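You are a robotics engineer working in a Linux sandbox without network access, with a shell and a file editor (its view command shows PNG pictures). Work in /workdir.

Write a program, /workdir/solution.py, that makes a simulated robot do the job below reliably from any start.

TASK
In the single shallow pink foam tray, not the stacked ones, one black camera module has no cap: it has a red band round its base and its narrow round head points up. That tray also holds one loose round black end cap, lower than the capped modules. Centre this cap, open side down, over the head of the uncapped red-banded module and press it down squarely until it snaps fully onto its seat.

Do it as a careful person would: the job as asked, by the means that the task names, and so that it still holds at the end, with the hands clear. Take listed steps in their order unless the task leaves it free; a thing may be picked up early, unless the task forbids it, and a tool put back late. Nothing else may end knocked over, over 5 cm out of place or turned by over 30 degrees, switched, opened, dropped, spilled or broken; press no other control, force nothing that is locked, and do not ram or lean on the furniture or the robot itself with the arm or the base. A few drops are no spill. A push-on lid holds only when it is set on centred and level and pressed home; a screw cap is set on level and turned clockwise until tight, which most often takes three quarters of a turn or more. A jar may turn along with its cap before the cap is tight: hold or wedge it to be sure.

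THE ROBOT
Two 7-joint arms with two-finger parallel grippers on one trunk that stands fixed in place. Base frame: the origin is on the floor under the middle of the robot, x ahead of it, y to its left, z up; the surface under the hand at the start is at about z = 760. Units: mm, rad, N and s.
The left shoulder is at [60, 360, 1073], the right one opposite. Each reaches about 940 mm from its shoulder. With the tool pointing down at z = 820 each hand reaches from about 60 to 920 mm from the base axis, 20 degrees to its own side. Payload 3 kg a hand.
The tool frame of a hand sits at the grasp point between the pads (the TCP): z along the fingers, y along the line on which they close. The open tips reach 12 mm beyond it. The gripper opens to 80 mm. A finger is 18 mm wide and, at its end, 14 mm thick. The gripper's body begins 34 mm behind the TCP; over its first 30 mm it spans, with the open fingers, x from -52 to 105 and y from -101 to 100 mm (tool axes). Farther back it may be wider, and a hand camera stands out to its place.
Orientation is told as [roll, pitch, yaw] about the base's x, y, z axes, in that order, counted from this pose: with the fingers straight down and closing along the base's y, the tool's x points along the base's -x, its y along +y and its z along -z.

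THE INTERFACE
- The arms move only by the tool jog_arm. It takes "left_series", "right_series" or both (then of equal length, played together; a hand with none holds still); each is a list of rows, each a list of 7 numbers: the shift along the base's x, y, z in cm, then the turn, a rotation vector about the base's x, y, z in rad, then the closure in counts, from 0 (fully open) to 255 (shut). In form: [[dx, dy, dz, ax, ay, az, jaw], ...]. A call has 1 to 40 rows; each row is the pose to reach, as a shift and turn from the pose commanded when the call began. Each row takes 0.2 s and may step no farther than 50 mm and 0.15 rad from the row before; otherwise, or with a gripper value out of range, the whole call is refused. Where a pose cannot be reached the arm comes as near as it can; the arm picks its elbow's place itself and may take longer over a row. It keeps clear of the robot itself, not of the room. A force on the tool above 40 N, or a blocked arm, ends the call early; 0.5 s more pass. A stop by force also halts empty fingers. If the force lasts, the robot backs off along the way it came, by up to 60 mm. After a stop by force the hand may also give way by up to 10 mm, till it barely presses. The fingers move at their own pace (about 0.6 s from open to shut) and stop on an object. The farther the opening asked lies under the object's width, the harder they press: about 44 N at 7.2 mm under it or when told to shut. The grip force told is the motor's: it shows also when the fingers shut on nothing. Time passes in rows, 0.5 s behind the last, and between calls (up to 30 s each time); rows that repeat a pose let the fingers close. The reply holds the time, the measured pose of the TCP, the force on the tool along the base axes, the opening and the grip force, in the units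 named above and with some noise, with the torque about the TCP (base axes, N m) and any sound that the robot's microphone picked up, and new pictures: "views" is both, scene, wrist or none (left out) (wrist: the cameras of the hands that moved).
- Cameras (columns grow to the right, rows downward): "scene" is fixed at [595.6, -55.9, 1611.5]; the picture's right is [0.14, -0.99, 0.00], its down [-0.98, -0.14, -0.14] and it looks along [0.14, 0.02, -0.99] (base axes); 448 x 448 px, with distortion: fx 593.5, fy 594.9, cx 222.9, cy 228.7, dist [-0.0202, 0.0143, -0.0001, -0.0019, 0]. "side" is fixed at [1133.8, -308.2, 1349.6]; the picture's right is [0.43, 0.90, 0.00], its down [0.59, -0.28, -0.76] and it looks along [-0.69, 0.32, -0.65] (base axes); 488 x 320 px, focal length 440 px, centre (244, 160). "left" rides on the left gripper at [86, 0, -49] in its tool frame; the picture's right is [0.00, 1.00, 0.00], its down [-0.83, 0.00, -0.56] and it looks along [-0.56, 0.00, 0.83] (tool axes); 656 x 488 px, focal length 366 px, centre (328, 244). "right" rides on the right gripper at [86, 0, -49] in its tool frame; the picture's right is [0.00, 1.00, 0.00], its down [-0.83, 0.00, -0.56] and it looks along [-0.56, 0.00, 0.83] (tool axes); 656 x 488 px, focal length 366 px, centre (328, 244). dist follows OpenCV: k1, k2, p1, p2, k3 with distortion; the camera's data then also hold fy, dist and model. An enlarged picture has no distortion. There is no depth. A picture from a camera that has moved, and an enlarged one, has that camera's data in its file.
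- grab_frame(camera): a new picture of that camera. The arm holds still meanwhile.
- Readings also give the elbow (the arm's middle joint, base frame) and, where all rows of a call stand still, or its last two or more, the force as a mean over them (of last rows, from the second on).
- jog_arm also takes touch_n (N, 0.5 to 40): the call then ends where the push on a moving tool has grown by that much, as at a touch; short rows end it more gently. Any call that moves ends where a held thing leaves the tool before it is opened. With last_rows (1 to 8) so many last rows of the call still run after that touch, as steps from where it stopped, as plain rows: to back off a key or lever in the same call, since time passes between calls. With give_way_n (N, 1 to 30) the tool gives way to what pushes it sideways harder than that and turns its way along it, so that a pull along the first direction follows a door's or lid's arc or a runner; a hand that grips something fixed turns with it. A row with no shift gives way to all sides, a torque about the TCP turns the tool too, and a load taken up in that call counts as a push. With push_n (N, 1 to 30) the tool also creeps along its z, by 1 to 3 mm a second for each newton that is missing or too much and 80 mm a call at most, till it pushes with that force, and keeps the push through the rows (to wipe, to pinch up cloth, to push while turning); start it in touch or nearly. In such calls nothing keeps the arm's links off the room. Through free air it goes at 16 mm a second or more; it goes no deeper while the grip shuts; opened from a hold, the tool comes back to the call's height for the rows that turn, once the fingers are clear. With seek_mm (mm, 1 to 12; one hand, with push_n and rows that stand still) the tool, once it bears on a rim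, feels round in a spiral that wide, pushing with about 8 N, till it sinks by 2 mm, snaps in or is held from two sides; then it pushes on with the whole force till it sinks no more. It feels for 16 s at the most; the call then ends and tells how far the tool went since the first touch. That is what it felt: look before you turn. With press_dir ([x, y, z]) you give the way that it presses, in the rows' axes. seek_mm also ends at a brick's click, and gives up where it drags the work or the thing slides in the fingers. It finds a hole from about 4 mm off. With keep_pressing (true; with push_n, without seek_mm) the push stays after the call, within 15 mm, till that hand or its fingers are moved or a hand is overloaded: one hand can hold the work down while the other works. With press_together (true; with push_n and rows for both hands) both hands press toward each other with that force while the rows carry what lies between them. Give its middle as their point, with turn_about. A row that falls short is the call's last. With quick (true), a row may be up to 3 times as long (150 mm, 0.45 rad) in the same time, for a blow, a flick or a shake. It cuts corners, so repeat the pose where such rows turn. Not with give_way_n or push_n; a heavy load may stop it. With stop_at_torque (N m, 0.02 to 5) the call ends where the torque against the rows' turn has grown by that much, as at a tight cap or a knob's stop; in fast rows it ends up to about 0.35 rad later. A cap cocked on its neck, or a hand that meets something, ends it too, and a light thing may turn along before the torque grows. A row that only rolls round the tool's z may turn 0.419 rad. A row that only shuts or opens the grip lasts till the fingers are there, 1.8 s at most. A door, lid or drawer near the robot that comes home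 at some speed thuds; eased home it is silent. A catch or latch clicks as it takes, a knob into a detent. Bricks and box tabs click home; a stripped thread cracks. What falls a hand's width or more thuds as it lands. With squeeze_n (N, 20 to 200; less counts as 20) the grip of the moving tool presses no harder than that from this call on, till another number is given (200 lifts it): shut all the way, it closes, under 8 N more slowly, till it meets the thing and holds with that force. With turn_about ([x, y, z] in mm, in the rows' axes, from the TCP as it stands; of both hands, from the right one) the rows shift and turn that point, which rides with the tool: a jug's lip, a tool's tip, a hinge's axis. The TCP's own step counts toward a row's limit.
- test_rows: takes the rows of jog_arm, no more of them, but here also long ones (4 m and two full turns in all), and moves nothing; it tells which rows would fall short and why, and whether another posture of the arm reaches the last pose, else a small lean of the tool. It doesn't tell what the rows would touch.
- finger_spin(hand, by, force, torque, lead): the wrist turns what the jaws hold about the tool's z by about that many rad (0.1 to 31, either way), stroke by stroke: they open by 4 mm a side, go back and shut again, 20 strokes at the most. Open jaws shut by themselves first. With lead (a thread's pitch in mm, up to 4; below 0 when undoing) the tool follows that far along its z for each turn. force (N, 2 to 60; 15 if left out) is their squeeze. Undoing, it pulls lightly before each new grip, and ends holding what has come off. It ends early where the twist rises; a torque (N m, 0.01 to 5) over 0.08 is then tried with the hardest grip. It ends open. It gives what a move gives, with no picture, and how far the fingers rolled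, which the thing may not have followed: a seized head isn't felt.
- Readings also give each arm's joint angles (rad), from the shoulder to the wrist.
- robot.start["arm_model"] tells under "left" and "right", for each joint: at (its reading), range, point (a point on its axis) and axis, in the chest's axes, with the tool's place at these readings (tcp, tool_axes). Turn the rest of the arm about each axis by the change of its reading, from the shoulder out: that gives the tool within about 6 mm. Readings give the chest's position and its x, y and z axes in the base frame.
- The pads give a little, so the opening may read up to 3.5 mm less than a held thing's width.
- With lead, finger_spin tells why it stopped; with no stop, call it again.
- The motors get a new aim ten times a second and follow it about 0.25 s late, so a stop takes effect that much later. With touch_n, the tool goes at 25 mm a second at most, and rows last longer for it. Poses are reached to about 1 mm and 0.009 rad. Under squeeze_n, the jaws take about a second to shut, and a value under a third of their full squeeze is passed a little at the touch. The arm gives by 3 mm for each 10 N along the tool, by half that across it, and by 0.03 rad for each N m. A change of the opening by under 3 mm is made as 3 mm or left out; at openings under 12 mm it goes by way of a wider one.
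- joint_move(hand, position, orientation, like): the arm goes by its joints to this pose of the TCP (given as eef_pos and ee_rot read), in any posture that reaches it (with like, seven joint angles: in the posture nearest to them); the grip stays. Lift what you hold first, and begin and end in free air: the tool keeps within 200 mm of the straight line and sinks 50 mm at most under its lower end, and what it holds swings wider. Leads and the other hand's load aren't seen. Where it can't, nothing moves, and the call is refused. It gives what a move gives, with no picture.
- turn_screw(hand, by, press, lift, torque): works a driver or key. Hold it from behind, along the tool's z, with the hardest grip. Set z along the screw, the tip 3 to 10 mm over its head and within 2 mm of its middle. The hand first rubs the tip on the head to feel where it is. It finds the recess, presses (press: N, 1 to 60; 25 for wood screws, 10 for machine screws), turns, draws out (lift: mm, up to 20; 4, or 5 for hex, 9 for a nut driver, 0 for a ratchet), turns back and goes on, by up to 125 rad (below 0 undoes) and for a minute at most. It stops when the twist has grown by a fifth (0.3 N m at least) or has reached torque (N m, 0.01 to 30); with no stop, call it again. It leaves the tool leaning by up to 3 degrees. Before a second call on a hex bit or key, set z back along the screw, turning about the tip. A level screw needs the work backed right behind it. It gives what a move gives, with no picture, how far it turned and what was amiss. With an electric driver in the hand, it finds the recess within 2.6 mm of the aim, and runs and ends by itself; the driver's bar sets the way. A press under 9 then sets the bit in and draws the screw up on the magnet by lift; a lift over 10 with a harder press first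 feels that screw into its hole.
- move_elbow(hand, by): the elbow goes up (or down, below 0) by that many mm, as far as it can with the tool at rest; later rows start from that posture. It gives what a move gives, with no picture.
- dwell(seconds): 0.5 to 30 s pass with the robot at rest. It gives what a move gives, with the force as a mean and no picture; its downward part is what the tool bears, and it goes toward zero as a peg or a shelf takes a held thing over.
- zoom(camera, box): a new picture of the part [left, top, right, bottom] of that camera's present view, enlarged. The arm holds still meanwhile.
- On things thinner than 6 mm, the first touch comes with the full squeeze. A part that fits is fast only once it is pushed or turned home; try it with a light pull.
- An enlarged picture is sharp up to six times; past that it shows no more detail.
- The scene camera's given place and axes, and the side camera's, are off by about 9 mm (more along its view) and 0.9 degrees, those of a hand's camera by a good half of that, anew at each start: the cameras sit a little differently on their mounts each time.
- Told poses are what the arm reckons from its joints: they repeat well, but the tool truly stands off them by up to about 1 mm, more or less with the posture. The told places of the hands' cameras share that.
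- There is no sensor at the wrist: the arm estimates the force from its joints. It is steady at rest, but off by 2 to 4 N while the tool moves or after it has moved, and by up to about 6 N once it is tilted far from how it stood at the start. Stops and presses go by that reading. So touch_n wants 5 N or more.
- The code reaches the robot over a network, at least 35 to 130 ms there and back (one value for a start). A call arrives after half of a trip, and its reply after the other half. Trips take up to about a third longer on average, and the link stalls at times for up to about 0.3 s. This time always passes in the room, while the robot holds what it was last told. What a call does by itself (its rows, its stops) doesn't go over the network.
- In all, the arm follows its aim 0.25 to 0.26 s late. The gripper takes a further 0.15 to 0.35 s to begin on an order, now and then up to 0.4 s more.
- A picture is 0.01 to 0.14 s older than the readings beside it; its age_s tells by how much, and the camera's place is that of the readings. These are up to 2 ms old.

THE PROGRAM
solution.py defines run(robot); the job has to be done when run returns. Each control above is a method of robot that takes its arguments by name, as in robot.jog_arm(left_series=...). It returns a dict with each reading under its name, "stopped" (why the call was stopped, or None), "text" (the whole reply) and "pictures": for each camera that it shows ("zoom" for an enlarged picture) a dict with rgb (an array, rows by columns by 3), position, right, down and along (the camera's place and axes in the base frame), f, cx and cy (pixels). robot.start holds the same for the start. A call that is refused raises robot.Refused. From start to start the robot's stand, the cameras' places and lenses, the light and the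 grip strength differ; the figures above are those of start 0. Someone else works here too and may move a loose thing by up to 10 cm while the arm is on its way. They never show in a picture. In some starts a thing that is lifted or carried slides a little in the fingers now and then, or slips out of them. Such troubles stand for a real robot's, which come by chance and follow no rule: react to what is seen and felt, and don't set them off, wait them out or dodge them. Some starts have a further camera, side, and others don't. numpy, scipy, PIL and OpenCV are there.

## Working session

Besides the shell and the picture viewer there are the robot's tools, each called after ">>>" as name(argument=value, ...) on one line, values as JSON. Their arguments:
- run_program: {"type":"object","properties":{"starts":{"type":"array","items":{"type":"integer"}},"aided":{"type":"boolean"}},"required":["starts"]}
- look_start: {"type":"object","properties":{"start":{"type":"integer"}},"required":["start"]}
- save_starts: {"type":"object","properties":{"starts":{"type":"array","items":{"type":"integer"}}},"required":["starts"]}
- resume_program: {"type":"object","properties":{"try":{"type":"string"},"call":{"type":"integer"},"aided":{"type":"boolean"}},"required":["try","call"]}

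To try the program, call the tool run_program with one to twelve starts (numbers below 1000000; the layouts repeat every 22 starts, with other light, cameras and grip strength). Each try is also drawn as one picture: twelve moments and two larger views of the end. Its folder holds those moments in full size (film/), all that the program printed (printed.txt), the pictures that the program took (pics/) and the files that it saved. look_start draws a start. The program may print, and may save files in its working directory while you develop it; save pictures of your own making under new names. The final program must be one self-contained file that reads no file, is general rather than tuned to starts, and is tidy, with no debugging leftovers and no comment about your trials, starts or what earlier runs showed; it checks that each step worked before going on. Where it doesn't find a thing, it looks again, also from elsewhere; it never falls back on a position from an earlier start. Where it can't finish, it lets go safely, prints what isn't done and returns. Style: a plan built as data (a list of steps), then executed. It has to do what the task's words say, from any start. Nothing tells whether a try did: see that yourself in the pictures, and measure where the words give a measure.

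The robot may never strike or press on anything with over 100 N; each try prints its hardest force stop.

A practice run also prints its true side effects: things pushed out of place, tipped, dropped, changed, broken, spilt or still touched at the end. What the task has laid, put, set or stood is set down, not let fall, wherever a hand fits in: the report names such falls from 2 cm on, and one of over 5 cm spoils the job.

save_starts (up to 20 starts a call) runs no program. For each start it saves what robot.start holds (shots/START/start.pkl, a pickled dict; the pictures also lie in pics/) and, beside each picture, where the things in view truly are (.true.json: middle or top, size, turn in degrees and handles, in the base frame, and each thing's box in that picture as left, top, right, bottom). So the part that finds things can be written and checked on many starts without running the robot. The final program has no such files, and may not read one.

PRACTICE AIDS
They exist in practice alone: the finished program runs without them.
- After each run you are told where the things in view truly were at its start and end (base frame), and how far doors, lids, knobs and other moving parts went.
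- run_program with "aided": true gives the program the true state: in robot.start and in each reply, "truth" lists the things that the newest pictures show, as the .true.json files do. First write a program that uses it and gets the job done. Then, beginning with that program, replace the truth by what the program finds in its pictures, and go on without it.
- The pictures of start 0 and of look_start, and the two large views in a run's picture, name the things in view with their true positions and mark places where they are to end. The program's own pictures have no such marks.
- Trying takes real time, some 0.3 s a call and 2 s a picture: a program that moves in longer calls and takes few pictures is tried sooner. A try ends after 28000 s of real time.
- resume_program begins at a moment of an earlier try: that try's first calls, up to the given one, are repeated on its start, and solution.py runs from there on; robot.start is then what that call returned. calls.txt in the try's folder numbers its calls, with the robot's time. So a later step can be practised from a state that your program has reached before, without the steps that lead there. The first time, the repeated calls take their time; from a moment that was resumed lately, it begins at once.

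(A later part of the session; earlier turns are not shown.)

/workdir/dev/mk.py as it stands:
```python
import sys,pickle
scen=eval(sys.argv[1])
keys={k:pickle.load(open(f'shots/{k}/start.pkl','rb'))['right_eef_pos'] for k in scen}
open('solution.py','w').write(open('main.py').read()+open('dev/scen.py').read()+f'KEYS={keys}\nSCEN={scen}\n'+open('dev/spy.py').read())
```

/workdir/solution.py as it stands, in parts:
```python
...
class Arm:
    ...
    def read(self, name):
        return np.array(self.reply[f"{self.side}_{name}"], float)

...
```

```bash
cd /workdir; python dev/mk.py "{0:('deaf',),1:('weak2',),37:('arm',-1)}"; python -c "import ast;ast.parse(open('solution.py').read())"; cat dev/summ.sh; cat dev/spy.py
```

```text
#!/bin/bash
# usage: summ.sh RUNPREFIX
for r in runs/$1_*; do echo "== $r"; grep -A2 "SLIP" $r/detail.txt >/dev/null; awk '/PAIR/{p=$0; n++; if(s){print "      ->",substr($0,21,30); s=0}} /SLIP/{print "  n="n, substr(p,21,48), $0; s=1} /PRINT/{print}' $r/detail.txt | cut -c1-170; done


# ---- development only
import pickle, sys, time
np.set_printoptions(suppress=True)
_run = run
class Spy:
    def __init__(s, robot): s.r=robot; s.start=robot.start; s.Refused=robot.Refused; s.n=0; s.truth=None
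    def __getattr__(s, name):
        def call(**kw):
            r=getattr(s.r,name)(**kw); s.n+=1; LOG.append((name,kw,r)); s.truth=r.get('truth',s.truth)
            if name=='jog_arm':
                side='right' if 'right_series' in kw else 'left'
                D(f"#{s.n} t{r['time']} {side[0]}",r[side+'_eef_pos'],r[side+'_ee_rot'],'F',r[side+'_contact_force'],'w',r[side+'_grip_width'],'q4',r[side+'_joint angles'][3],{k:v for k,v in kw.items() if 'series' not in k} or '',r.get('heard',''),(r['stopped'] or '')[:80])
            return r
        return call
LOG=[]; DET=[]
def D(*a): DET.append(' '.join(str(x) for x in a))
_fit=fit_part; _note=HandCamera.note; _band=band_share; _pair=Job.measure_pair
def fit_part(view,shape,guess,*a,**k):
    f=_fit(view,shape,guess,*a,**k)
    if f.quality>.3: D('     fit','CAP' if shape is CAP else 'MOD',f.foot.round(2),'tilt',np.degrees(f.axis[:2]).round(1),'q',round(f.quality,2))
    return f
def band_share(view,foot):
    b=_band(view,foot); D('     band',round(b,2)); return b
def note(self,*a,**k):
    i=_note(self,*a,**k); D('     mount',self.mount[:3].round(1),self.mount[3:].round(4),'place',i,self.places[i].round(2)); return i
HandCamera.note=note
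def truth(spy):
    T=spy.truth or []; red=[t for t in T if 'red' in t['name']]
    caps=[t for t in T if t['name']=='round cap' and (t['centre'][2]!=785 and t['centre'][2]<900 or red and apart(t['centre'],red[0]['centre'])<20)]
    return [(t['centre'],t['tilt']) for t in red+caps] or ''
def pair(self):
    cap,o=_pair(self); h=self.grip.heading
    D('   PAIR out/side/up',np.array([o@ahead(h),o@ahead(h+np.pi/2),o[2]]).round(2),'tilt',np.degrees([cap.axis@ahead(h),cap.axis@ahead(h+np.pi/2)]).round(1),'seat',self.seat.round(2),truth(self.arm.robot)); return cap,o
Job.measure_pair=pair
def _wrap(n,f,need):
    def g(job): D('STEP',n,job.grip and np.degrees([job.grip.heading,job.grip.lean]).round(0),truth(job.arm.robot)); f(job)
    return Step(n,g,need)
_slip=Job.slips_over_head
def slip(self,h):
    r=_slip(self,h); D('   SLIP',r,'lag',round(self.arm.position[2]-self.arm.aim[2],1)); return r
Job.slips_over_head=slip
PLAN=[_wrap(*p) for p in PLAN]; LET_GO=[_wrap(*p) for p in LET_GO]
_print=print
def print(*a): D('PRINT',*a); _print(*a)
def run(robot):
    try: _run(Spy(robot))
    finally:
        open('detail.txt','w').write('\n'.join(DET)+'\n'); pickle.dump((robot.start,LOG),open('log.pkl','wb'))
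```

>>> run_program(starts=[0,1,37], aided=true)

```text
start 0: the program ran to its end; ended at 85 s after 70 calls; force stops 0; side effects: none; picture: runs/025_start0/film.png
truly, at the start (base frame, mm): red-banded reject module middle [790.0, -100.0, 778.0], turned -90.0 degrees; round cap middle [757.0, -251.0, 785.0], turned 80.0 degrees; round cap middle [764.0, -216.0, 785.0], turned -150.0 degrees; camera module middle [757.0, -251.0, 778.0], turned 80.0 degrees; camera module middle [764.0, -216.0, 778.0], turned -150.0 degrees; round cap middle [800.0, -10.0, 774.0], turned -90.0 degrees; round cap middle [789.0, -253.0, 785.0], turned -140.0 degrees; round cap middle [798.0, -208.0, 785.0], turned -145.0 degrees; camera module middle [789.0, -253.0, 778.0], turned -140.0 degrees; camera module middle [798.0, -208.0, 778.0], turned -145.0 degrees; camera module middle [878.0, -336.0, 823.0], turned -97.0 degrees; camera module middle [878.0, -369.0, 823.0], turned -81.0 degrees; foam stacking tray middle [960.0, 377.0, 918.0], turned -90.0 degrees; foam channel tray middle [959.0, 392.0, 953.0], turned -88.0 degrees; foam stacking tray middle [931.0, 359.0, 782.0], turned -88.0 degrees; foam stacking tray middle [964.0, 374.0, 872.0], turned -91.0 degrees
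truly, at the end (base frame, mm): red-banded reject module middle [784.0, -100.0, 778.0], turned -90.0 degrees; round cap middle [784.0, -100.0, 785.0], turned -96.0 degrees; round cap middle [764.0, -216.0, 785.0], turned -150.0 degrees; round cap middle [798.0, -208.0, 785.0], turned -145.0 degrees; camera module middle [764.0, -216.0, 778.0], turned -150.0 degrees; camera module middle [798.0, -208.0, 778.0], turned -145.0 degrees; round cap middle [757.0, -251.0, 785.0], turned 80.0 degrees; round cap middle [789.0, -253.0, 785.0], turned -140.0 degrees; camera module middle [757.0, -251.0, 778.0], turned 80.0 degrees; camera module middle [789.0, -253.0, 778.0], turned -140.0 degrees; foam work tray middle [931.0, -101.0, 774.0], turned -90.0 degrees; camera module middle [878.0, -336.0, 823.0], turned -97.0 degrees; camera module middle [912.0, -336.0, 823.0], turned -93.0 degrees; camera module middle [945.0, -336.0, 823.0], turned -93.0 degrees; camera module middle [979.0, -337.0, 823.0], turned -90.0 degrees; round cap middle [1047.0, -259.0, 785.0], turned -165.0 degrees
scenario ('deaf',)
cap -0.6 mm over its seat, tilted 0.5 degrees, no snap heard
done: the cap is snapped onto the red-banded module

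start 1: the program ran to its end; ended at 76 s after 61 calls; force stops 0; side effects: none; picture: runs/025_start1/film.png
truly, at the start (base frame, mm): red-banded reject module middle [740.0, -50.0, 778.0], turned -90.0 degrees; round cap middle [707.0, -201.0, 785.0], turned 80.0 degrees; camera module middle [707.0, -201.0, 778.0], turned 80.0 degrees; round cap middle [714.0, -166.0, 785.0], turned -150.0 degrees; round cap middle [739.0, -203.0, 785.0], turned -140.0 degrees; camera module middle [714.0, -166.0, 778.0], turned -150.0 degrees; camera module middle [739.0, -203.0, 778.0], turned -140.0 degrees; round cap middle [748.0, -158.0, 785.0], turned -145.0 degrees; camera module middle [748.0, -158.0, 778.0], turned -145.0 degrees; camera module middle [828.0, -286.0, 823.0], turned -97.0 degrees; camera module middle [828.0, -319.0, 823.0], turned -81.0 degrees; camera module middle [827.0, -353.0, 823.0], turned -88.0 degrees; camera module middle [826.0, -386.0, 823.0], turned -84.0 degrees; camera module middle [827.0, -420.0, 823.0], turned -87.0 degrees; camera module middle [862.0, -286.0, 823.0], turned -93.0 degrees; camera module middle [861.0, -319.0, 823.0], turned -90.0 degrees
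truly, at the end (base frame, mm): red-banded reject module middle [734.0, -53.0, 778.0], turned -90.0 degrees; round cap middle [734.0, -53.0, 785.0], turned -96.0 degrees; round cap middle [714.0, -166.0, 785.0], turned -150.0 degrees; round cap middle [748.0, -158.0, 785.0], turned -145.0 degrees; camera module middle [714.0, -166.0, 778.0], turned -150.0 degrees; camera module middle [748.0, -158.0, 778.0], turned -145.0 degrees; round cap middle [707.0, -201.0, 785.0], turned 80.0 degrees; round cap middle [739.0, -203.0, 785.0], turned -140.0 degrees; camera module middle [707.0, -201.0, 778.0], turned 80.0 degrees; camera module middle [739.0, -203.0, 778.0], turned -140.0 degrees; foam work tray middle [881.0, -51.0, 774.0], turned -90.0 degrees; camera module middle [828.0, -286.0, 823.0], turned -97.0 degrees; camera module middle [862.0, -286.0, 823.0], turned -93.0 degrees; camera module middle [828.0, -319.0, 823.0], turned -81.0 degrees; round cap middle [997.0, -209.0, 785.0], turned -165.0 degrees; camera module middle [997.0, -209.0, 778.0], turned -165.0 degrees
scenario ('weak2',)
cap +0.0 mm over its seat, tilted 0.3 degrees, snap heard
done: the cap is snapped onto the red-banded module

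start 37: the program ran to its end; ended at 63 s after 49 calls; force stops 0; side effects: none; picture: runs/025_start37/film.png
truly, at the start (base frame, mm): red-banded reject module middle [790.0, -50.0, 778.0], turned -90.0 degrees; round cap middle [757.0, -201.0, 785.0], turned 80.0 degrees; camera module middle [757.0, -201.0, 778.0], turned 80.0 degrees; round cap middle [764.0, -166.0, 785.0], turned -150.0 degrees; camera module middle [764.0, -166.0, 778.0], turned -150.0 degrees; round cap middle [789.0, -203.0, 785.0], turned -140.0 degrees; camera module middle [789.0, -203.0, 778.0], turned -140.0 degrees; round cap middle [798.0, -158.0, 785.0], turned -145.0 degrees; camera module middle [798.0, -158.0, 778.0], turned -145.0 degrees; camera module middle [878.0, -286.0, 823.0], turned -97.0 degrees; camera module middle [878.0, -319.0, 823.0], turned -81.0 degrees; foam channel tray middle [959.0, 442.0, 953.0], turned -88.0 degrees; camera module middle [877.0, -353.0, 823.0], turned -88.0 degrees; foam stacking tray middle [960.0, 428.0, 918.0], turned -90.0 degrees; camera module middle [876.0, -386.0, 823.0], turned -84.0 degrees; camera module middle [912.0, -286.0, 823.0], turned -93.0 degrees
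truly, at the end (base frame, mm): red-banded reject module middle [791.0, -49.0, 778.0], turned -90.0 degrees; round cap middle [791.0, -49.0, 785.0], turned -96.0 degrees; round cap middle [764.0, -166.0, 785.0], turned -150.0 degrees; round cap middle [798.0, -158.0, 785.0], turned -145.0 degrees; camera module middle [764.0, -166.0, 778.0], turned -150.0 degrees; camera module middle [798.0, -158.0, 778.0], turned -145.0 degrees; round cap middle [757.0, -201.0, 785.0], turned 80.0 degrees; round cap middle [789.0, -203.0, 785.0], turned -140.0 degrees; camera module middle [757.0, -201.0, 778.0], turned 80.0 degrees; camera module middle [789.0, -203.0, 778.0], turned -140.0 degrees; foam work tray middle [931.0, -51.0, 774.0], turned -90.0 degrees; camera module middle [878.0, -286.0, 823.0], turned -97.0 degrees; camera module middle [912.0, -286.0, 823.0], turned -93.0 degrees; camera module middle [878.0, -319.0, 823.0], turned -81.0 degrees; camera module middle [945.0, -286.0, 823.0], turned -92.0 degrees; camera module middle [911.0, -319.0, 823.0], turned -90.0 degrees
scenario ('arm', -1)
cap +0.1 mm over its seat, tilted 0.2 degrees, snap heard
done: the cap is snapped onto the red-banded module
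```

```bash
cd /workdir; cat main.py dev/spy.py > solution.py
```

```text
(no output)
```

>>> run_program(starts=[101,102,103,104,105,106,107,108,109,110,111,112])

```text
start 101: the program ran to its end; ended at 56 s after 43 calls; force stops 0; side effects: none; picture: runs/026_start101/film.png
truly, at the start (base frame, mm): red-banded reject module middle [790.0, -50.0, 778.0], turned -90.0 degrees; round cap middle [757.0, -201.0, 785.0], turned 80.0 degrees; camera module middle [757.0, -201.0, 778.0], turned 80.0 degrees; round cap middle [764.0, -166.0, 785.0], turned -150.0 degrees; camera module middle [764.0, -166.0, 778.0], turned -150.0 degrees; round cap middle [789.0, -203.0, 785.0], turned -140.0 degrees; camera module middle [789.0, -203.0, 778.0], turned -140.0 degrees; round cap middle [798.0, -158.0, 785.0], turned -145.0 degrees; round cap middle [800.0, 40.0, 774.0], turned -90.0 degrees; camera module middle [798.0, -158.0, 778.0], turned -145.0 degrees; camera module middle [878.0, -286.0, 823.0], turned -97.0 degrees; camera module middle [878.0, -319.0, 823.0], turned -81.0 degrees; camera module middle [877.0, -353.0, 823.0], turned -88.0 degrees; camera module middle [876.0, -386.0, 823.0], turned -84.0 degrees; camera module middle [912.0, -286.0, 823.0], turned -93.0 degrees; camera module middle [911.0, -319.0, 823.0], turned -90.0 degrees
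truly, at the end (base frame, mm): red-banded reject module middle [791.0, -51.0, 778.0], turned -90.0 degrees; round cap middle [791.0, -51.0, 785.0], turned -96.0 degrees; round cap middle [798.0, -158.0, 785.0], turned -145.0 degrees; round cap middle [764.0, -166.0, 785.0], turned -150.0 degrees; camera module middle [798.0, -158.0, 778.0], turned -145.0 degrees; camera module middle [764.0, -166.0, 778.0], turned -150.0 degrees; round cap middle [757.0, -201.0, 785.0], turned 80.0 degrees; round cap middle [789.0, -203.0, 785.0], turned -140.0 degrees; camera module middle [757.0, -201.0, 778.0], turned 80.0 degrees; camera module middle [789.0, -203.0, 778.0], turned -140.0 degrees; foam work tray middle [931.0, -51.0, 774.0], turned -90.0 degrees; camera module middle [878.0, -286.0, 823.0], turned -97.0 degrees; camera module middle [912.0, -286.0, 823.0], turned -93.0 degrees; camera module middle [878.0, -319.0, 823.0], turned -81.0 degrees; camera module middle [945.0, -286.0, 823.0], turned -93.0 degrees; camera module middle [911.0, -319.0, 823.0], turned -90.0 degrees
cap -0.1 mm over its seat, tilted 0.2 degrees, snap heard
done: the cap is snapped onto the red-banded module

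start 102: the program ran to its end; ended at 66 s after 51 calls; force stops 0; side effects: none; picture: runs/026_start102/film.png
truly, at the start (base frame, mm): red-banded reject module middle [790.0, -50.0, 778.0], turned -90.0 degrees; round cap middle [757.0, -201.0, 785.0], turned 80.0 degrees; camera module middle [757.0, -201.0, 778.0], turned 80.0 degrees; round cap middle [764.0, -166.0, 785.0], turned -150.0 degrees; round cap middle [789.0, -203.0, 785.0], turned -140.0 degrees; camera module middle [764.0, -166.0, 778.0], turned -150.0 degrees; camera module middle [789.0, -203.0, 778.0], turned -140.0 degrees; round cap middle [798.0, -158.0, 785.0], turned -145.0 degrees; camera module middle [798.0, -158.0, 778.0], turned -145.0 degrees; camera module middle [878.0, -286.0, 823.0], turned -97.0 degrees; camera module middle [878.0, -319.0, 823.0], turned -81.0 degrees; camera module middle [877.0, -353.0, 823.0], turned -88.0 degrees; camera module middle [876.0, -386.0, 823.0], turned -84.0 degrees; camera module middle [877.0, -420.0, 823.0], turned -87.0 degrees; camera module middle [912.0, -286.0, 823.0], turned -93.0 degrees; camera module middle [911.0, -319.0, 823.0], turned -90.0 degrees
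truly, at the end (base frame, mm): red-banded reject module middle [791.0, -51.0, 778.0], turned -90.0 degrees; round cap middle [791.0, -51.0, 785.0], turned -96.0 degrees; round cap middle [798.0, -158.0, 785.0], turned -145.0 degrees; round cap middle [764.0, -166.0, 785.0], turned -150.0 degrees; camera module middle [798.0, -158.0, 778.0], turned -145.0 degrees; camera module middle [764.0, -166.0, 778.0], turned -150.0 degrees; round cap middle [757.0, -201.0, 785.0], turned 80.0 degrees; round cap middle [789.0, -203.0, 785.0], turned -140.0 degrees; camera module middle [757.0, -201.0, 778.0], turned 80.0 degrees; camera module middle [789.0, -203.0, 778.0], turned -140.0 degrees; foam work tray middle [931.0, -51.0, 774.0], turned -90.0 degrees; camera module middle [878.0, -286.0, 823.0], turned -97.0 degrees; camera module middle [912.0, -286.0, 823.0], turned -93.0 degrees; camera module middle [878.0, -319.0, 823.0], turned -81.0 degrees; camera module middle [945.0, -286.0, 823.0], turned -93.0 degrees; camera module middle [911.0, -319.0, 823.0], turned -90.0 degrees
cap +0.0 mm over its seat, tilted 0.1 degrees, snap heard
done: the cap is snapped onto the red-banded module

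start 103: the program ran to its end; ended at 64 s after 49 calls; force stops 0; side effects: none; picture: runs/026_start103/film.png
truly, at the start (base frame, mm): red-banded reject module middle [790.0, -50.0, 778.0], turned -90.0 degrees; round cap middle [757.0, -201.0, 785.0], turned 80.0 degrees; round cap middle [764.0, -166.0, 785.0], turned -150.0 degrees; camera module middle [757.0, -201.0, 778.0], turned 80.0 degrees; camera module middle [764.0, -166.0, 778.0], turned -150.0 degrees; round cap middle [789.0, -203.0, 785.0], turned -140.0 degrees; camera module middle [789.0, -203.0, 778.0], turned -140.0 degrees; round cap middle [798.0, -158.0, 785.0], turned -145.0 degrees; camera module middle [798.0, -158.0, 778.0], turned -145.0 degrees; camera module middle [878.0, -286.0, 823.0], turned -97.0 degrees; camera module middle [878.0, -319.0, 823.0], turned -81.0 degrees; camera module middle [877.0, -353.0, 823.0], turned -88.0 degrees; camera module middle [912.0, -286.0, 823.0], turned -93.0 degrees; camera module middle [911.0, -319.0, 823.0], turned -90.0 degrees; camera module middle [910.0, -354.0, 823.0], turned -90.0 degrees; camera module middle [945.0, -286.0, 823.0], turned -93.0 degrees
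truly, at the end (base frame, mm): red-banded reject module middle [791.0, -49.0, 778.0], turned -90.0 degrees; round cap middle [791.0, -49.0, 785.0], turned -97.0 degrees; round cap middle [764.0, -166.0, 785.0], turned -150.0 degrees; round cap middle [798.0, -158.0, 785.0], turned -145.0 degrees; camera module middle [764.0, -166.0, 778.0], turned -150.0 degrees; camera module middle [798.0, -158.0, 778.0], turned -145.0 degrees; round cap middle [757.0, -201.0, 785.0], turned 80.0 degrees; round cap middle [789.0, -203.0, 785.0], turned -140.0 degrees; camera module middle [757.0, -201.0, 778.0], turned 80.0 degrees; camera module middle [789.0, -203.0, 778.0], turned -140.0 degrees; foam work tray middle [931.0, -51.0, 774.0], turned -90.0 degrees; camera module middle [878.0, -286.0, 823.0], turned -97.0 degrees; camera module middle [878.0, -319.0, 823.0], turned -81.0 degrees; camera module middle [945.0, -286.0, 823.0], turned -93.0 degrees; camera module middle [979.0, -287.0, 823.0], turned -90.0 degrees; round cap middle [1041.0, 110.0, 785.0], turned -160.0 degrees
cap +0.1 mm over its seat, tilted 0.5 degrees, snap heard
done: the cap is snapped onto the red-banded module

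start 104: the program ran to its end; ended at 71 s after 55 calls; force stops 0; side effects: none; picture: runs/026_start104/film.png
truly, at the start (base frame, mm): red-banded reject module middle [790.0, -50.0, 778.0], turned -90.0 degrees; round cap middle [757.0, -201.0, 785.0], turned 80.0 degrees; camera module middle [757.0, -201.0, 778.0], turned 80.0 degrees; round cap middle [764.0, -166.0, 785.0], turned -150.0 degrees; camera module middle [764.0, -166.0, 778.0], turned -150.0 degrees; round cap middle [789.0, -203.0, 785.0], turned -140.0 degrees; camera module middle [789.0, -203.0, 778.0], turned -140.0 degrees; round cap middle [798.0, -158.0, 785.0], turned -145.0 degrees; camera module middle [798.0, -158.0, 778.0], turned -145.0 degrees; round cap middle [800.0, 40.0, 774.0], turned -90.0 degrees; foam channel tray middle [959.0, 442.0, 953.0], turned -88.0 degrees; foam stacking tray middle [960.0, 427.0, 918.0], turned -90.0 degrees; foam stacking tray middle [964.0, 424.0, 872.0], turned -91.0 degrees; camera module middle [878.0, -286.0, 823.0], turned -97.0 degrees; foam stacking tray middle [960.0, 420.0, 827.0], turned -90.0 degrees; foam stacking tray middle [931.0, 409.0, 782.0], turned -88.0 degrees
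truly, at the end (base frame, mm): red-banded reject module middle [791.0, -50.0, 778.0], turned -90.0 degrees; round cap middle [791.0, -50.0, 785.0], turned -96.0 degrees; round cap middle [798.0, -158.0, 785.0], turned -145.0 degrees; round cap middle [764.0, -166.0, 785.0], turned -150.0 degrees; camera module middle [798.0, -158.0, 778.0], turned -145.0 degrees; camera module middle [764.0, -166.0, 778.0], turned -150.0 degrees; round cap middle [757.0, -201.0, 785.0], turned 80.0 degrees; round cap middle [789.0, -203.0, 785.0], turned -140.0 degrees; camera module middle [757.0, -201.0, 778.0], turned 80.0 degrees; camera module middle [789.0, -203.0, 778.0], turned -140.0 degrees; foam work tray middle [931.0, -51.0, 774.0], turned -90.0 degrees; camera module middle [878.0, -286.0, 823.0], turned -97.0 degrees; camera module middle [912.0, -286.0, 823.0], turned -93.0 degrees; camera module middle [878.0, -319.0, 823.0], turned -81.0 degrees; camera module middle [945.0, -286.0, 823.0], turned -93.0 degrees; camera module middle [911.0, -319.0, 823.0], turned -90.0 degrees
cap +0.1 mm over its seat, tilted 0.3 degrees, snap heard
done: the cap is snapped onto the red-banded module

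start 105: the program ran to its end; ended at 58 s after 45 calls; force stops 0; side effects: none; picture: runs/026_start105/film.png
truly, at the start (base frame, mm): red-banded reject module middle [790.0, -50.0, 778.0], turned -90.0 degrees; round cap middle [757.0, -201.0, 785.0], turned 80.0 degrees; round cap middle [764.0, -166.0, 785.0], turned -150.0 degrees; camera module middle [757.0, -201.0, 778.0], turned 80.0 degrees; round cap middle [789.0, -203.0, 785.0], turned -140.0 degrees; camera module middle [764.0, -166.0, 778.0], turned -150.0 degrees; camera module middle [789.0, -203.0, 778.0], turned -140.0 degrees; round cap middle [798.0, -158.0, 785.0], turned -145.0 degrees; camera module middle [798.0, -158.0, 778.0], turned -145.0 degrees; camera module middle [878.0, -286.0, 823.0], turned -97.0 degrees; camera module middle [878.0, -319.0, 823.0], turned -81.0 degrees; camera module middle [877.0, -353.0, 823.0], turned -88.0 degrees; camera module middle [912.0, -286.0, 823.0], turned -93.0 degrees; camera module middle [876.0, -386.0, 823.0], turned -84.0 degrees; camera module middle [911.0, -319.0, 823.0], turned -90.0 degrees; camera module middle [910.0, -354.0, 823.0], turned -90.0 degrees
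truly, at the end (base frame, mm): red-banded reject module middle [792.0, -49.0, 778.0], turned -90.0 degrees; round cap middle [792.0, -49.0, 785.0], turned -129.0 degrees; round cap middle [764.0, -166.0, 785.0], turned -150.0 degrees; round cap middle [798.0, -158.0, 785.0], turned -145.0 degrees; camera module middle [764.0, -166.0, 778.0], turned -150.0 degrees; camera module middle [798.0, -158.0, 778.0], turned -145.0 degrees; round cap middle [757.0, -201.0, 785.0], turned 80.0 degrees; round cap middle [789.0, -203.0, 785.0], turned -140.0 degrees; camera module middle [757.0, -201.0, 778.0], turned 80.0 degrees; camera module middle [789.0, -203.0, 778.0], turned -140.0 degrees; foam work tray middle [931.0, -51.0, 774.0], turned -90.0 degrees; round cap middle [1047.0, -209.0, 785.0], turned -165.0 degrees; camera module middle [1047.0, -209.0, 778.0], turned -165.0 degrees; round cap middle [1042.0, 110.0, 785.0], turned -160.0 degrees; round cap middle [1066.0, -186.0, 785.0], turned 180.0 degrees; camera module middle [1042.0, 110.0, 778.0], turned -160.0 degrees
cap +0.3 mm over its seat, tilted 0.2 degrees, snap heard
done: the cap is snapped onto the red-banded module

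start 106: the program ran to its end; ended at 61 s after 49 calls; force stops 0; side effects: none; picture: runs/026_start106/film.png
truly, at the start (base frame, mm): red-banded reject module middle [790.0, -50.0, 778.0], turned -90.0 degrees; round cap middle [757.0, -201.0, 785.0], turned 80.0 degrees; camera module middle [757.0, -201.0, 778.0], turned 80.0 degrees; round cap middle [764.0, -166.0, 785.0], turned -150.0 degrees; round cap middle [789.0, -203.0, 785.0], turned -140.0 degrees; camera module middle [764.0, -166.0, 778.0], turned -150.0 degrees; camera module middle [789.0, -203.0, 778.0], turned -140.0 degrees; round cap middle [798.0, -158.0, 785.0], turned -145.0 degrees; camera module middle [798.0, -158.0, 778.0], turned -145.0 degrees; camera module middle [878.0, -286.0, 823.0], turned -97.0 degrees; camera module middle [878.0, -319.0, 823.0], turned -81.0 degrees; camera module middle [877.0, -353.0, 823.0], turned -88.0 degrees; camera module middle [876.0, -386.0, 823.0], turned -84.0 degrees; camera module middle [912.0, -286.0, 823.0], turned -93.0 degrees; camera module middle [911.0, -319.0, 823.0], turned -90.0 degrees; camera module middle [910.0, -354.0, 823.0], turned -90.0 degrees
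truly, at the end (base frame, mm): red-banded reject module middle [792.0, -49.0, 778.0], turned -91.0 degrees; round cap middle [792.0, -49.0, 785.0], turned -97.0 degrees; round cap middle [764.0, -166.0, 785.0], turned -150.0 degrees; round cap middle [798.0, -158.0, 785.0], turned -145.0 degrees; camera module middle [764.0, -166.0, 778.0], turned -150.0 degrees; camera module middle [798.0, -158.0, 778.0], turned -145.0 degrees; round cap middle [757.0, -201.0, 785.0], turned 80.0 degrees; round cap middle [789.0, -203.0, 785.0], turned -140.0 degrees; camera module middle [757.0, -201.0, 778.0], turned 80.0 degrees; camera module middle [789.0, -203.0, 778.0], turned -140.0 degrees; foam work tray middle [931.0, -51.0, 774.0], turned -90.0 degrees; camera module middle [878.0, -286.0, 823.0], turned -97.0 degrees; round cap middle [1047.0, -209.0, 785.0], turned -165.0 degrees; camera module middle [1047.0, -209.0, 778.0], turned -165.0 degrees; round cap middle [1066.0, -186.0, 785.0], turned 180.0 degrees; round cap middle [1090.0, -60.0, 785.0], turned 160.0 degrees
cap -0.1 mm over its seat, tilted 0.4 degrees, snap heard
done: the cap is snapped onto the red-banded module

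start 107: the program ran to its end; ended at 64 s after 51 calls; force stops 0; side effects: none; picture: runs/026_start107/film.png
truly, at the start (base frame, mm): red-banded reject module middle [790.0, -50.0, 778.0], turned -90.0 degrees; round cap middle [950.0, 301.0, 965.0], turned 139.0 degrees; round cap middle [951.0, 273.0, 965.0], turned 128.0 degrees; round cap middle [757.0, -201.0, 785.0], turned 80.0 degrees; camera module middle [757.0, -201.0, 778.0], turned 80.0 degrees; round cap middle [764.0, -166.0, 785.0], turned -150.0 degrees; camera module middle [764.0, -166.0, 778.0], turned -150.0 degrees; round cap middle [789.0, -203.0, 785.0], turned -140.0 degrees; round cap middle [977.0, 301.0, 965.0], turned 161.0 degrees; round cap middle [976.0, 329.0, 965.0], turned -144.0 degrees; round cap middle [978.0, 273.0, 965.0], turned 140.0 degrees; camera module middle [789.0, -203.0, 778.0], turned -140.0 degrees; round cap middle [798.0, -158.0, 785.0], turned -145.0 degrees; foam channel tray middle [959.0, 442.0, 953.0], turned -88.0 degrees; round cap middle [800.0, 40.0, 774.0], turned -90.0 degrees; camera module middle [798.0, -158.0, 778.0], turned -145.0 degrees
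truly, at the end (base frame, mm): red-banded reject module middle [790.0, -50.0, 778.0], turned -90.0 degrees; round cap middle [790.0, -50.0, 785.0], turned -96.0 degrees; round cap middle [764.0, -166.0, 785.0], turned -150.0 degrees; round cap middle [798.0, -158.0, 785.0], turned -145.0 degrees; camera module middle [764.0, -166.0, 778.0], turned -150.0 degrees; camera module middle [798.0, -158.0, 778.0], turned -145.0 degrees; round cap middle [757.0, -201.0, 785.0], turned 80.0 degrees; round cap middle [789.0, -203.0, 785.0], turned -140.0 degrees; camera module middle [757.0, -201.0, 778.0], turned 80.0 degrees; camera module middle [789.0, -203.0, 778.0], turned -140.0 degrees; foam work tray middle [931.0, -51.0, 774.0], turned -90.0 degrees; round cap middle [1047.0, -209.0, 785.0], turned -165.0 degrees; camera module middle [1047.0, -209.0, 778.0], turned -165.0 degrees; round cap middle [1066.0, -186.0, 785.0], turned 180.0 degrees; round cap middle [1090.0, -60.0, 785.0], turned 160.0 degrees; round cap middle [1041.0, 110.0, 785.0], turned -160.0 degrees
cap +0.1 mm over its seat, tilted 0.4 degrees, snap heard
done: the cap is snapped onto the red-banded module

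start 108: the program ran to its end; ended at 59 s after 47 calls; force stops 0; side effects: none; picture: runs/026_start108/film.png
truly, at the start (base frame, mm): red-banded reject module middle [790.0, -50.0, 778.0], turned -90.0 degrees; round cap middle [950.0, 301.0, 965.0], turned 139.0 degrees; round cap middle [757.0, -201.0, 785.0], turned 80.0 degrees; round cap middle [951.0, 273.0, 965.0], turned 128.0 degrees; camera module middle [757.0, -201.0, 778.0], turned 80.0 degrees; round cap middle [764.0, -166.0, 785.0], turned -150.0 degrees; round cap middle [789.0, -203.0, 785.0], turned -140.0 degrees; camera module middle [764.0, -166.0, 778.0], turned -150.0 degrees; round cap middle [976.0, 329.0, 965.0], turned -144.0 degrees; round cap middle [977.0, 301.0, 965.0], turned 161.0 degrees; camera module middle [789.0, -203.0, 778.0], turned -140.0 degrees; round cap middle [978.0, 273.0, 965.0], turned 140.0 degrees; foam channel tray middle [959.0, 442.0, 953.0], turned -88.0 degrees; foam stacking tray middle [960.0, 427.0, 918.0], turned -90.0 degrees; round cap middle [798.0, -158.0, 785.0], turned -145.0 degrees; foam stacking tray middle [964.0, 424.0, 872.0], turned -91.0 degrees
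truly, at the end (base frame, mm): red-banded reject module middle [791.0, -49.0, 778.0], turned -90.0 degrees; round cap middle [791.0, -49.0, 785.0], turned -96.0 degrees; round cap middle [764.0, -166.0, 785.0], turned -150.0 degrees; round cap middle [798.0, -158.0, 785.0], turned -145.0 degrees; camera module middle [764.0, -166.0, 778.0], turned -150.0 degrees; camera module middle [798.0, -158.0, 778.0], turned -145.0 degrees; round cap middle [757.0, -201.0, 785.0], turned 80.0 degrees; round cap middle [789.0, -203.0, 785.0], turned -140.0 degrees; camera module middle [757.0, -201.0, 778.0], turned 80.0 degrees; camera module middle [789.0, -203.0, 778.0], turned -140.0 degrees; foam work tray middle [931.0, -51.0, 774.0], turned -90.0 degrees; camera module middle [878.0, -286.0, 823.0], turned -97.0 degrees; camera module middle [912.0, -286.0, 823.0], turned -93.0 degrees; camera module middle [878.0, -319.0, 823.0], turned -81.0 degrees; camera module middle [945.0, -286.0, 823.0], turned -93.0 degrees; camera module middle [911.0, -319.0, 823.0], turned -90.0 degrees
cap +0.1 mm over its seat, tilted 0.5 degrees, snap heard
done: the cap is snapped onto the red-banded module

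start 109: the program ran to its end; ended at 137 s after 99 calls; force stops 0; side effects: none; picture: runs/026_start109/film.png
truly, at the start (base frame, mm): red-banded reject module middle [790.0, -50.0, 778.0], turned -90.0 degrees; round cap middle [757.0, -201.0, 785.0], turned 80.0 degrees; camera module middle [757.0, -201.0, 778.0], turned 80.0 degrees; round cap middle [764.0, -166.0, 785.0], turned -150.0 degrees; camera module middle [764.0, -166.0, 778.0], turned -150.0 degrees; round cap middle [789.0, -203.0, 785.0], turned -140.0 degrees; camera module middle [789.0, -203.0, 778.0], turned -140.0 degrees; round cap middle [798.0, -158.0, 785.0], turned -145.0 degrees; camera module middle [798.0, -158.0, 778.0], turned -145.0 degrees; camera module middle [878.0, -286.0, 823.0], turned -97.0 degrees; camera module middle [878.0, -319.0, 823.0], turned -81.0 degrees; camera module middle [877.0, -353.0, 823.0], turned -88.0 degrees; camera module middle [876.0, -386.0, 823.0], turned -84.0 degrees; round cap middle [800.0, 40.0, 774.0], turned -90.0 degrees; camera module middle [912.0, -286.0, 823.0], turned -93.0 degrees; camera module middle [911.0, -319.0, 823.0], turned -90.0 degrees
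truly, at the end (base frame, mm): red-banded reject module middle [791.0, -51.0, 778.0], turned -90.0 degrees; round cap middle [791.0, -51.0, 785.0], turned -74.0 degrees; round cap middle [798.0, -158.0, 785.0], turned -145.0 degrees; round cap middle [764.0, -166.0, 785.0], turned -150.0 degrees; camera module middle [798.0, -158.0, 778.0], turned -145.0 degrees; camera module middle [764.0, -166.0, 778.0], turned -150.0 degrees; round cap middle [757.0, -201.0, 785.0], turned 80.0 degrees; round cap middle [789.0, -203.0, 785.0], turned -140.0 degrees; camera module middle [757.0, -201.0, 778.0], turned 80.0 degrees; camera module middle [789.0, -203.0, 778.0], turned -140.0 degrees; foam work tray middle [931.0, -51.0, 774.0], turned -90.0 degrees; camera module middle [878.0, -286.0, 823.0], turned -97.0 degrees; camera module middle [912.0, -286.0, 823.0], turned -93.0 degrees; camera module middle [878.0, -319.0, 823.0], turned -81.0 degrees; camera module middle [945.0, -286.0, 823.0], turned -92.0 degrees; camera module middle [911.0, -319.0, 823.0], turned -90.0 degrees
could not carry the cap to the module: a move was stopped (stopped in row 3 (left hand): the held thing left the tool; the commanded pose is now the measured one)
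could not carry the cap to the module: a move was stopped (stopped in row 3 (left hand): the held thing left the tool; the commanded pose is now the measured one)
cap +0.3 mm over its seat, tilted 0.2 degrees, snap heard
done: the cap is snapped onto the red-banded module

start 110: the program ran to its end; ended at 68 s after 57 calls; force stops 0; side effects: none; picture: runs/026_start110/film.png
truly, at the start (base frame, mm): red-banded reject module middle [790.0, -100.0, 778.0], turned -90.0 degrees; round cap middle [757.0, -251.0, 785.0], turned 80.0 degrees; camera module middle [757.0, -251.0, 778.0], turned 80.0 degrees; round cap middle [764.0, -216.0, 785.0], turned -150.0 degrees; round cap middle [789.0, -253.0, 785.0], turned -140.0 degrees; camera module middle [764.0, -216.0, 778.0], turned -150.0 degrees; camera module middle [789.0, -253.0, 778.0], turned -140.0 degrees; round cap middle [798.0, -208.0, 785.0], turned -145.0 degrees; camera module middle [798.0, -208.0, 778.0], turned -145.0 degrees; camera module middle [878.0, -336.0, 823.0], turned -97.0 degrees; camera module middle [878.0, -369.0, 823.0], turned -81.0 degrees; foam channel tray middle [959.0, 392.0, 953.0], turned -88.0 degrees; camera module middle [877.0, -403.0, 823.0], turned -88.0 degrees; round cap middle [800.0, -10.0, 774.0], turned -90.0 degrees; foam stacking tray middle [960.0, 377.0, 918.0], turned -90.0 degrees; camera module middle [876.0, -436.0, 823.0], turned -84.0 degrees
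truly, at the end (base frame, mm): red-banded reject module middle [790.0, -99.0, 778.0], turned -90.0 degrees; round cap middle [790.0, -99.0, 785.0], turned -96.0 degrees; round cap middle [764.0, -216.0, 785.0], turned -150.0 degrees; round cap middle [798.0, -208.0, 785.0], turned -145.0 degrees; camera module middle [764.0, -216.0, 778.0], turned -150.0 degrees; camera module middle [798.0, -208.0, 778.0], turned -145.0 degrees; round cap middle [757.0, -251.0, 785.0], turned 80.0 degrees; round cap middle [789.0, -253.0, 785.0], turned -140.0 degrees; camera module middle [757.0, -251.0, 778.0], turned 80.0 degrees; camera module middle [789.0, -253.0, 778.0], turned -140.0 degrees; foam work tray middle [931.0, -101.0, 774.0], turned -90.0 degrees; camera module middle [878.0, -336.0, 823.0], turned -97.0 degrees; camera module middle [912.0, -336.0, 823.0], turned -93.0 degrees; camera module middle [878.0, -369.0, 823.0], turned -81.0 degrees; camera module middle [911.0, -369.0, 823.0], turned -90.0 degrees; camera module middle [877.0, -403.0, 823.0], turned -88.0 degrees
cap +0.3 mm over its seat, tilted 0.5 degrees, snap heard
done: the cap is snapped onto the red-banded module

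start 111: the program ran to its end; ended at 57 s after 43 calls; force stops 0; side effects: none; picture: runs/026_start111/film.png
truly, at the start (base frame, mm): red-banded reject module middle [740.0, -50.0, 778.0], turned -90.0 degrees; round cap middle [707.0, -201.0, 785.0], turned 80.0 degrees; round cap middle [714.0, -166.0, 785.0], turned -150.0 degrees; round cap middle [739.0, -203.0, 785.0], turned -140.0 degrees; camera module middle [707.0, -201.0, 778.0], turned 80.0 degrees; camera module middle [714.0, -166.0, 778.0], turned -150.0 degrees; round cap middle [748.0, -158.0, 785.0], turned -145.0 degrees; camera module middle [739.0, -203.0, 778.0], turned -140.0 degrees; camera module middle [748.0, -158.0, 778.0], turned -145.0 degrees; camera module middle [828.0, -286.0, 823.0], turned -97.0 degrees; camera module middle [828.0, -319.0, 823.0], turned -81.0 degrees; camera module middle [827.0, -353.0, 823.0], turned -88.0 degrees; camera module middle [862.0, -286.0, 823.0], turned -93.0 degrees; camera module middle [861.0, -319.0, 823.0], turned -90.0 degrees; camera module middle [826.0, -386.0, 823.0], turned -84.0 degrees; camera module middle [861.0, -353.0, 823.0], turned -90.0 degrees
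truly, at the end (base frame, mm): red-banded reject module middle [741.0, -52.0, 778.0], turned -90.0 degrees; round cap middle [741.0, -52.0, 785.0], turned -54.0 degrees; round cap middle [748.0, -158.0, 785.0], turned -145.0 degrees; round cap middle [714.0, -166.0, 785.0], turned -150.0 degrees; camera module middle [748.0, -158.0, 778.0], turned -145.0 degrees; camera module middle [714.0, -166.0, 778.0], turned -150.0 degrees; round cap middle [707.0, -201.0, 785.0], turned 80.0 degrees; round cap middle [739.0, -203.0, 785.0], turned -140.0 degrees; camera module middle [707.0, -201.0, 778.0], turned 80.0 degrees; camera module middle [739.0, -203.0, 778.0], turned -140.0 degrees; foam work tray middle [881.0, -51.0, 774.0], turned -90.0 degrees; camera module middle [828.0, -286.0, 823.0], turned -97.0 degrees; camera module middle [862.0, -286.0, 823.0], turned -93.0 degrees; camera module middle [828.0, -319.0, 823.0], turned -81.0 degrees; camera module middle [895.0, -286.0, 823.0], turned -92.0 degrees; camera module middle [861.0, -319.0, 823.0], turned -90.0 degrees
cap +0.1 mm over its seat, tilted 0.5 degrees, snap heard
done: the cap is snapped onto the red-banded module

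start 112: the program ran to its end; ended at 60 s after 49 calls; force stops 0; side effects: none; picture: runs/026_start112/film.png
truly, at the start (base frame, mm): red-banded reject module middle [790.0, -50.0, 778.0], turned -90.0 degrees; round cap middle [757.0, -201.0, 785.0], turned 80.0 degrees; round cap middle [764.0, -166.0, 785.0], turned -150.0 degrees; camera module middle [757.0, -201.0, 778.0], turned 80.0 degrees; camera module middle [764.0, -166.0, 778.0], turned -150.0 degrees; round cap middle [789.0, -203.0, 785.0], turned -140.0 degrees; camera module middle [789.0, -203.0, 778.0], turned -140.0 degrees; round cap middle [798.0, -158.0, 785.0], turned -145.0 degrees; camera module middle [798.0, -158.0, 778.0], turned -145.0 degrees; round cap middle [800.0, 40.0, 774.0], turned -90.0 degrees; camera module middle [878.0, -286.0, 823.0], turned -97.0 degrees; camera module middle [878.0, -319.0, 823.0], turned -81.0 degrees
truly, at the end (base frame, mm): red-banded reject module middle [792.0, -50.0, 778.0], turned -90.0 degrees; round cap middle [792.0, -50.0, 785.0], turned -97.0 degrees; round cap middle [764.0, -166.0, 785.0], turned -150.0 degrees; round cap middle [798.0, -158.0, 785.0], turned -145.0 degrees; camera module middle [764.0, -166.0, 778.0], turned -150.0 degrees; camera module middle [798.0, -158.0, 778.0], turned -145.0 degrees; round cap middle [757.0, -201.0, 785.0], turned 80.0 degrees; round cap middle [789.0, -203.0, 785.0], turned -140.0 degrees; camera module middle [757.0, -201.0, 778.0], turned 80.0 degrees; camera module middle [789.0, -203.0, 778.0], turned -140.0 degrees; foam work tray middle [931.0, -51.0, 774.0], turned -90.0 degrees; camera module middle [878.0, -286.0, 823.0], turned -97.0 degrees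; camera module middle [912.0, -286.0, 823.0], turned -93.0 degrees; camera module middle [878.0, -319.0, 823.0], turned -81.0 degrees; camera module middle [945.0, -286.0, 823.0], turned -93.0 degrees; camera module middle [911.0, -319.0, 823.0], turned -90.0 degrees
cap +0.2 mm over its seat, tilted 0.3 degrees, snap heard
done: the cap is snapped onto the red-banded module
```

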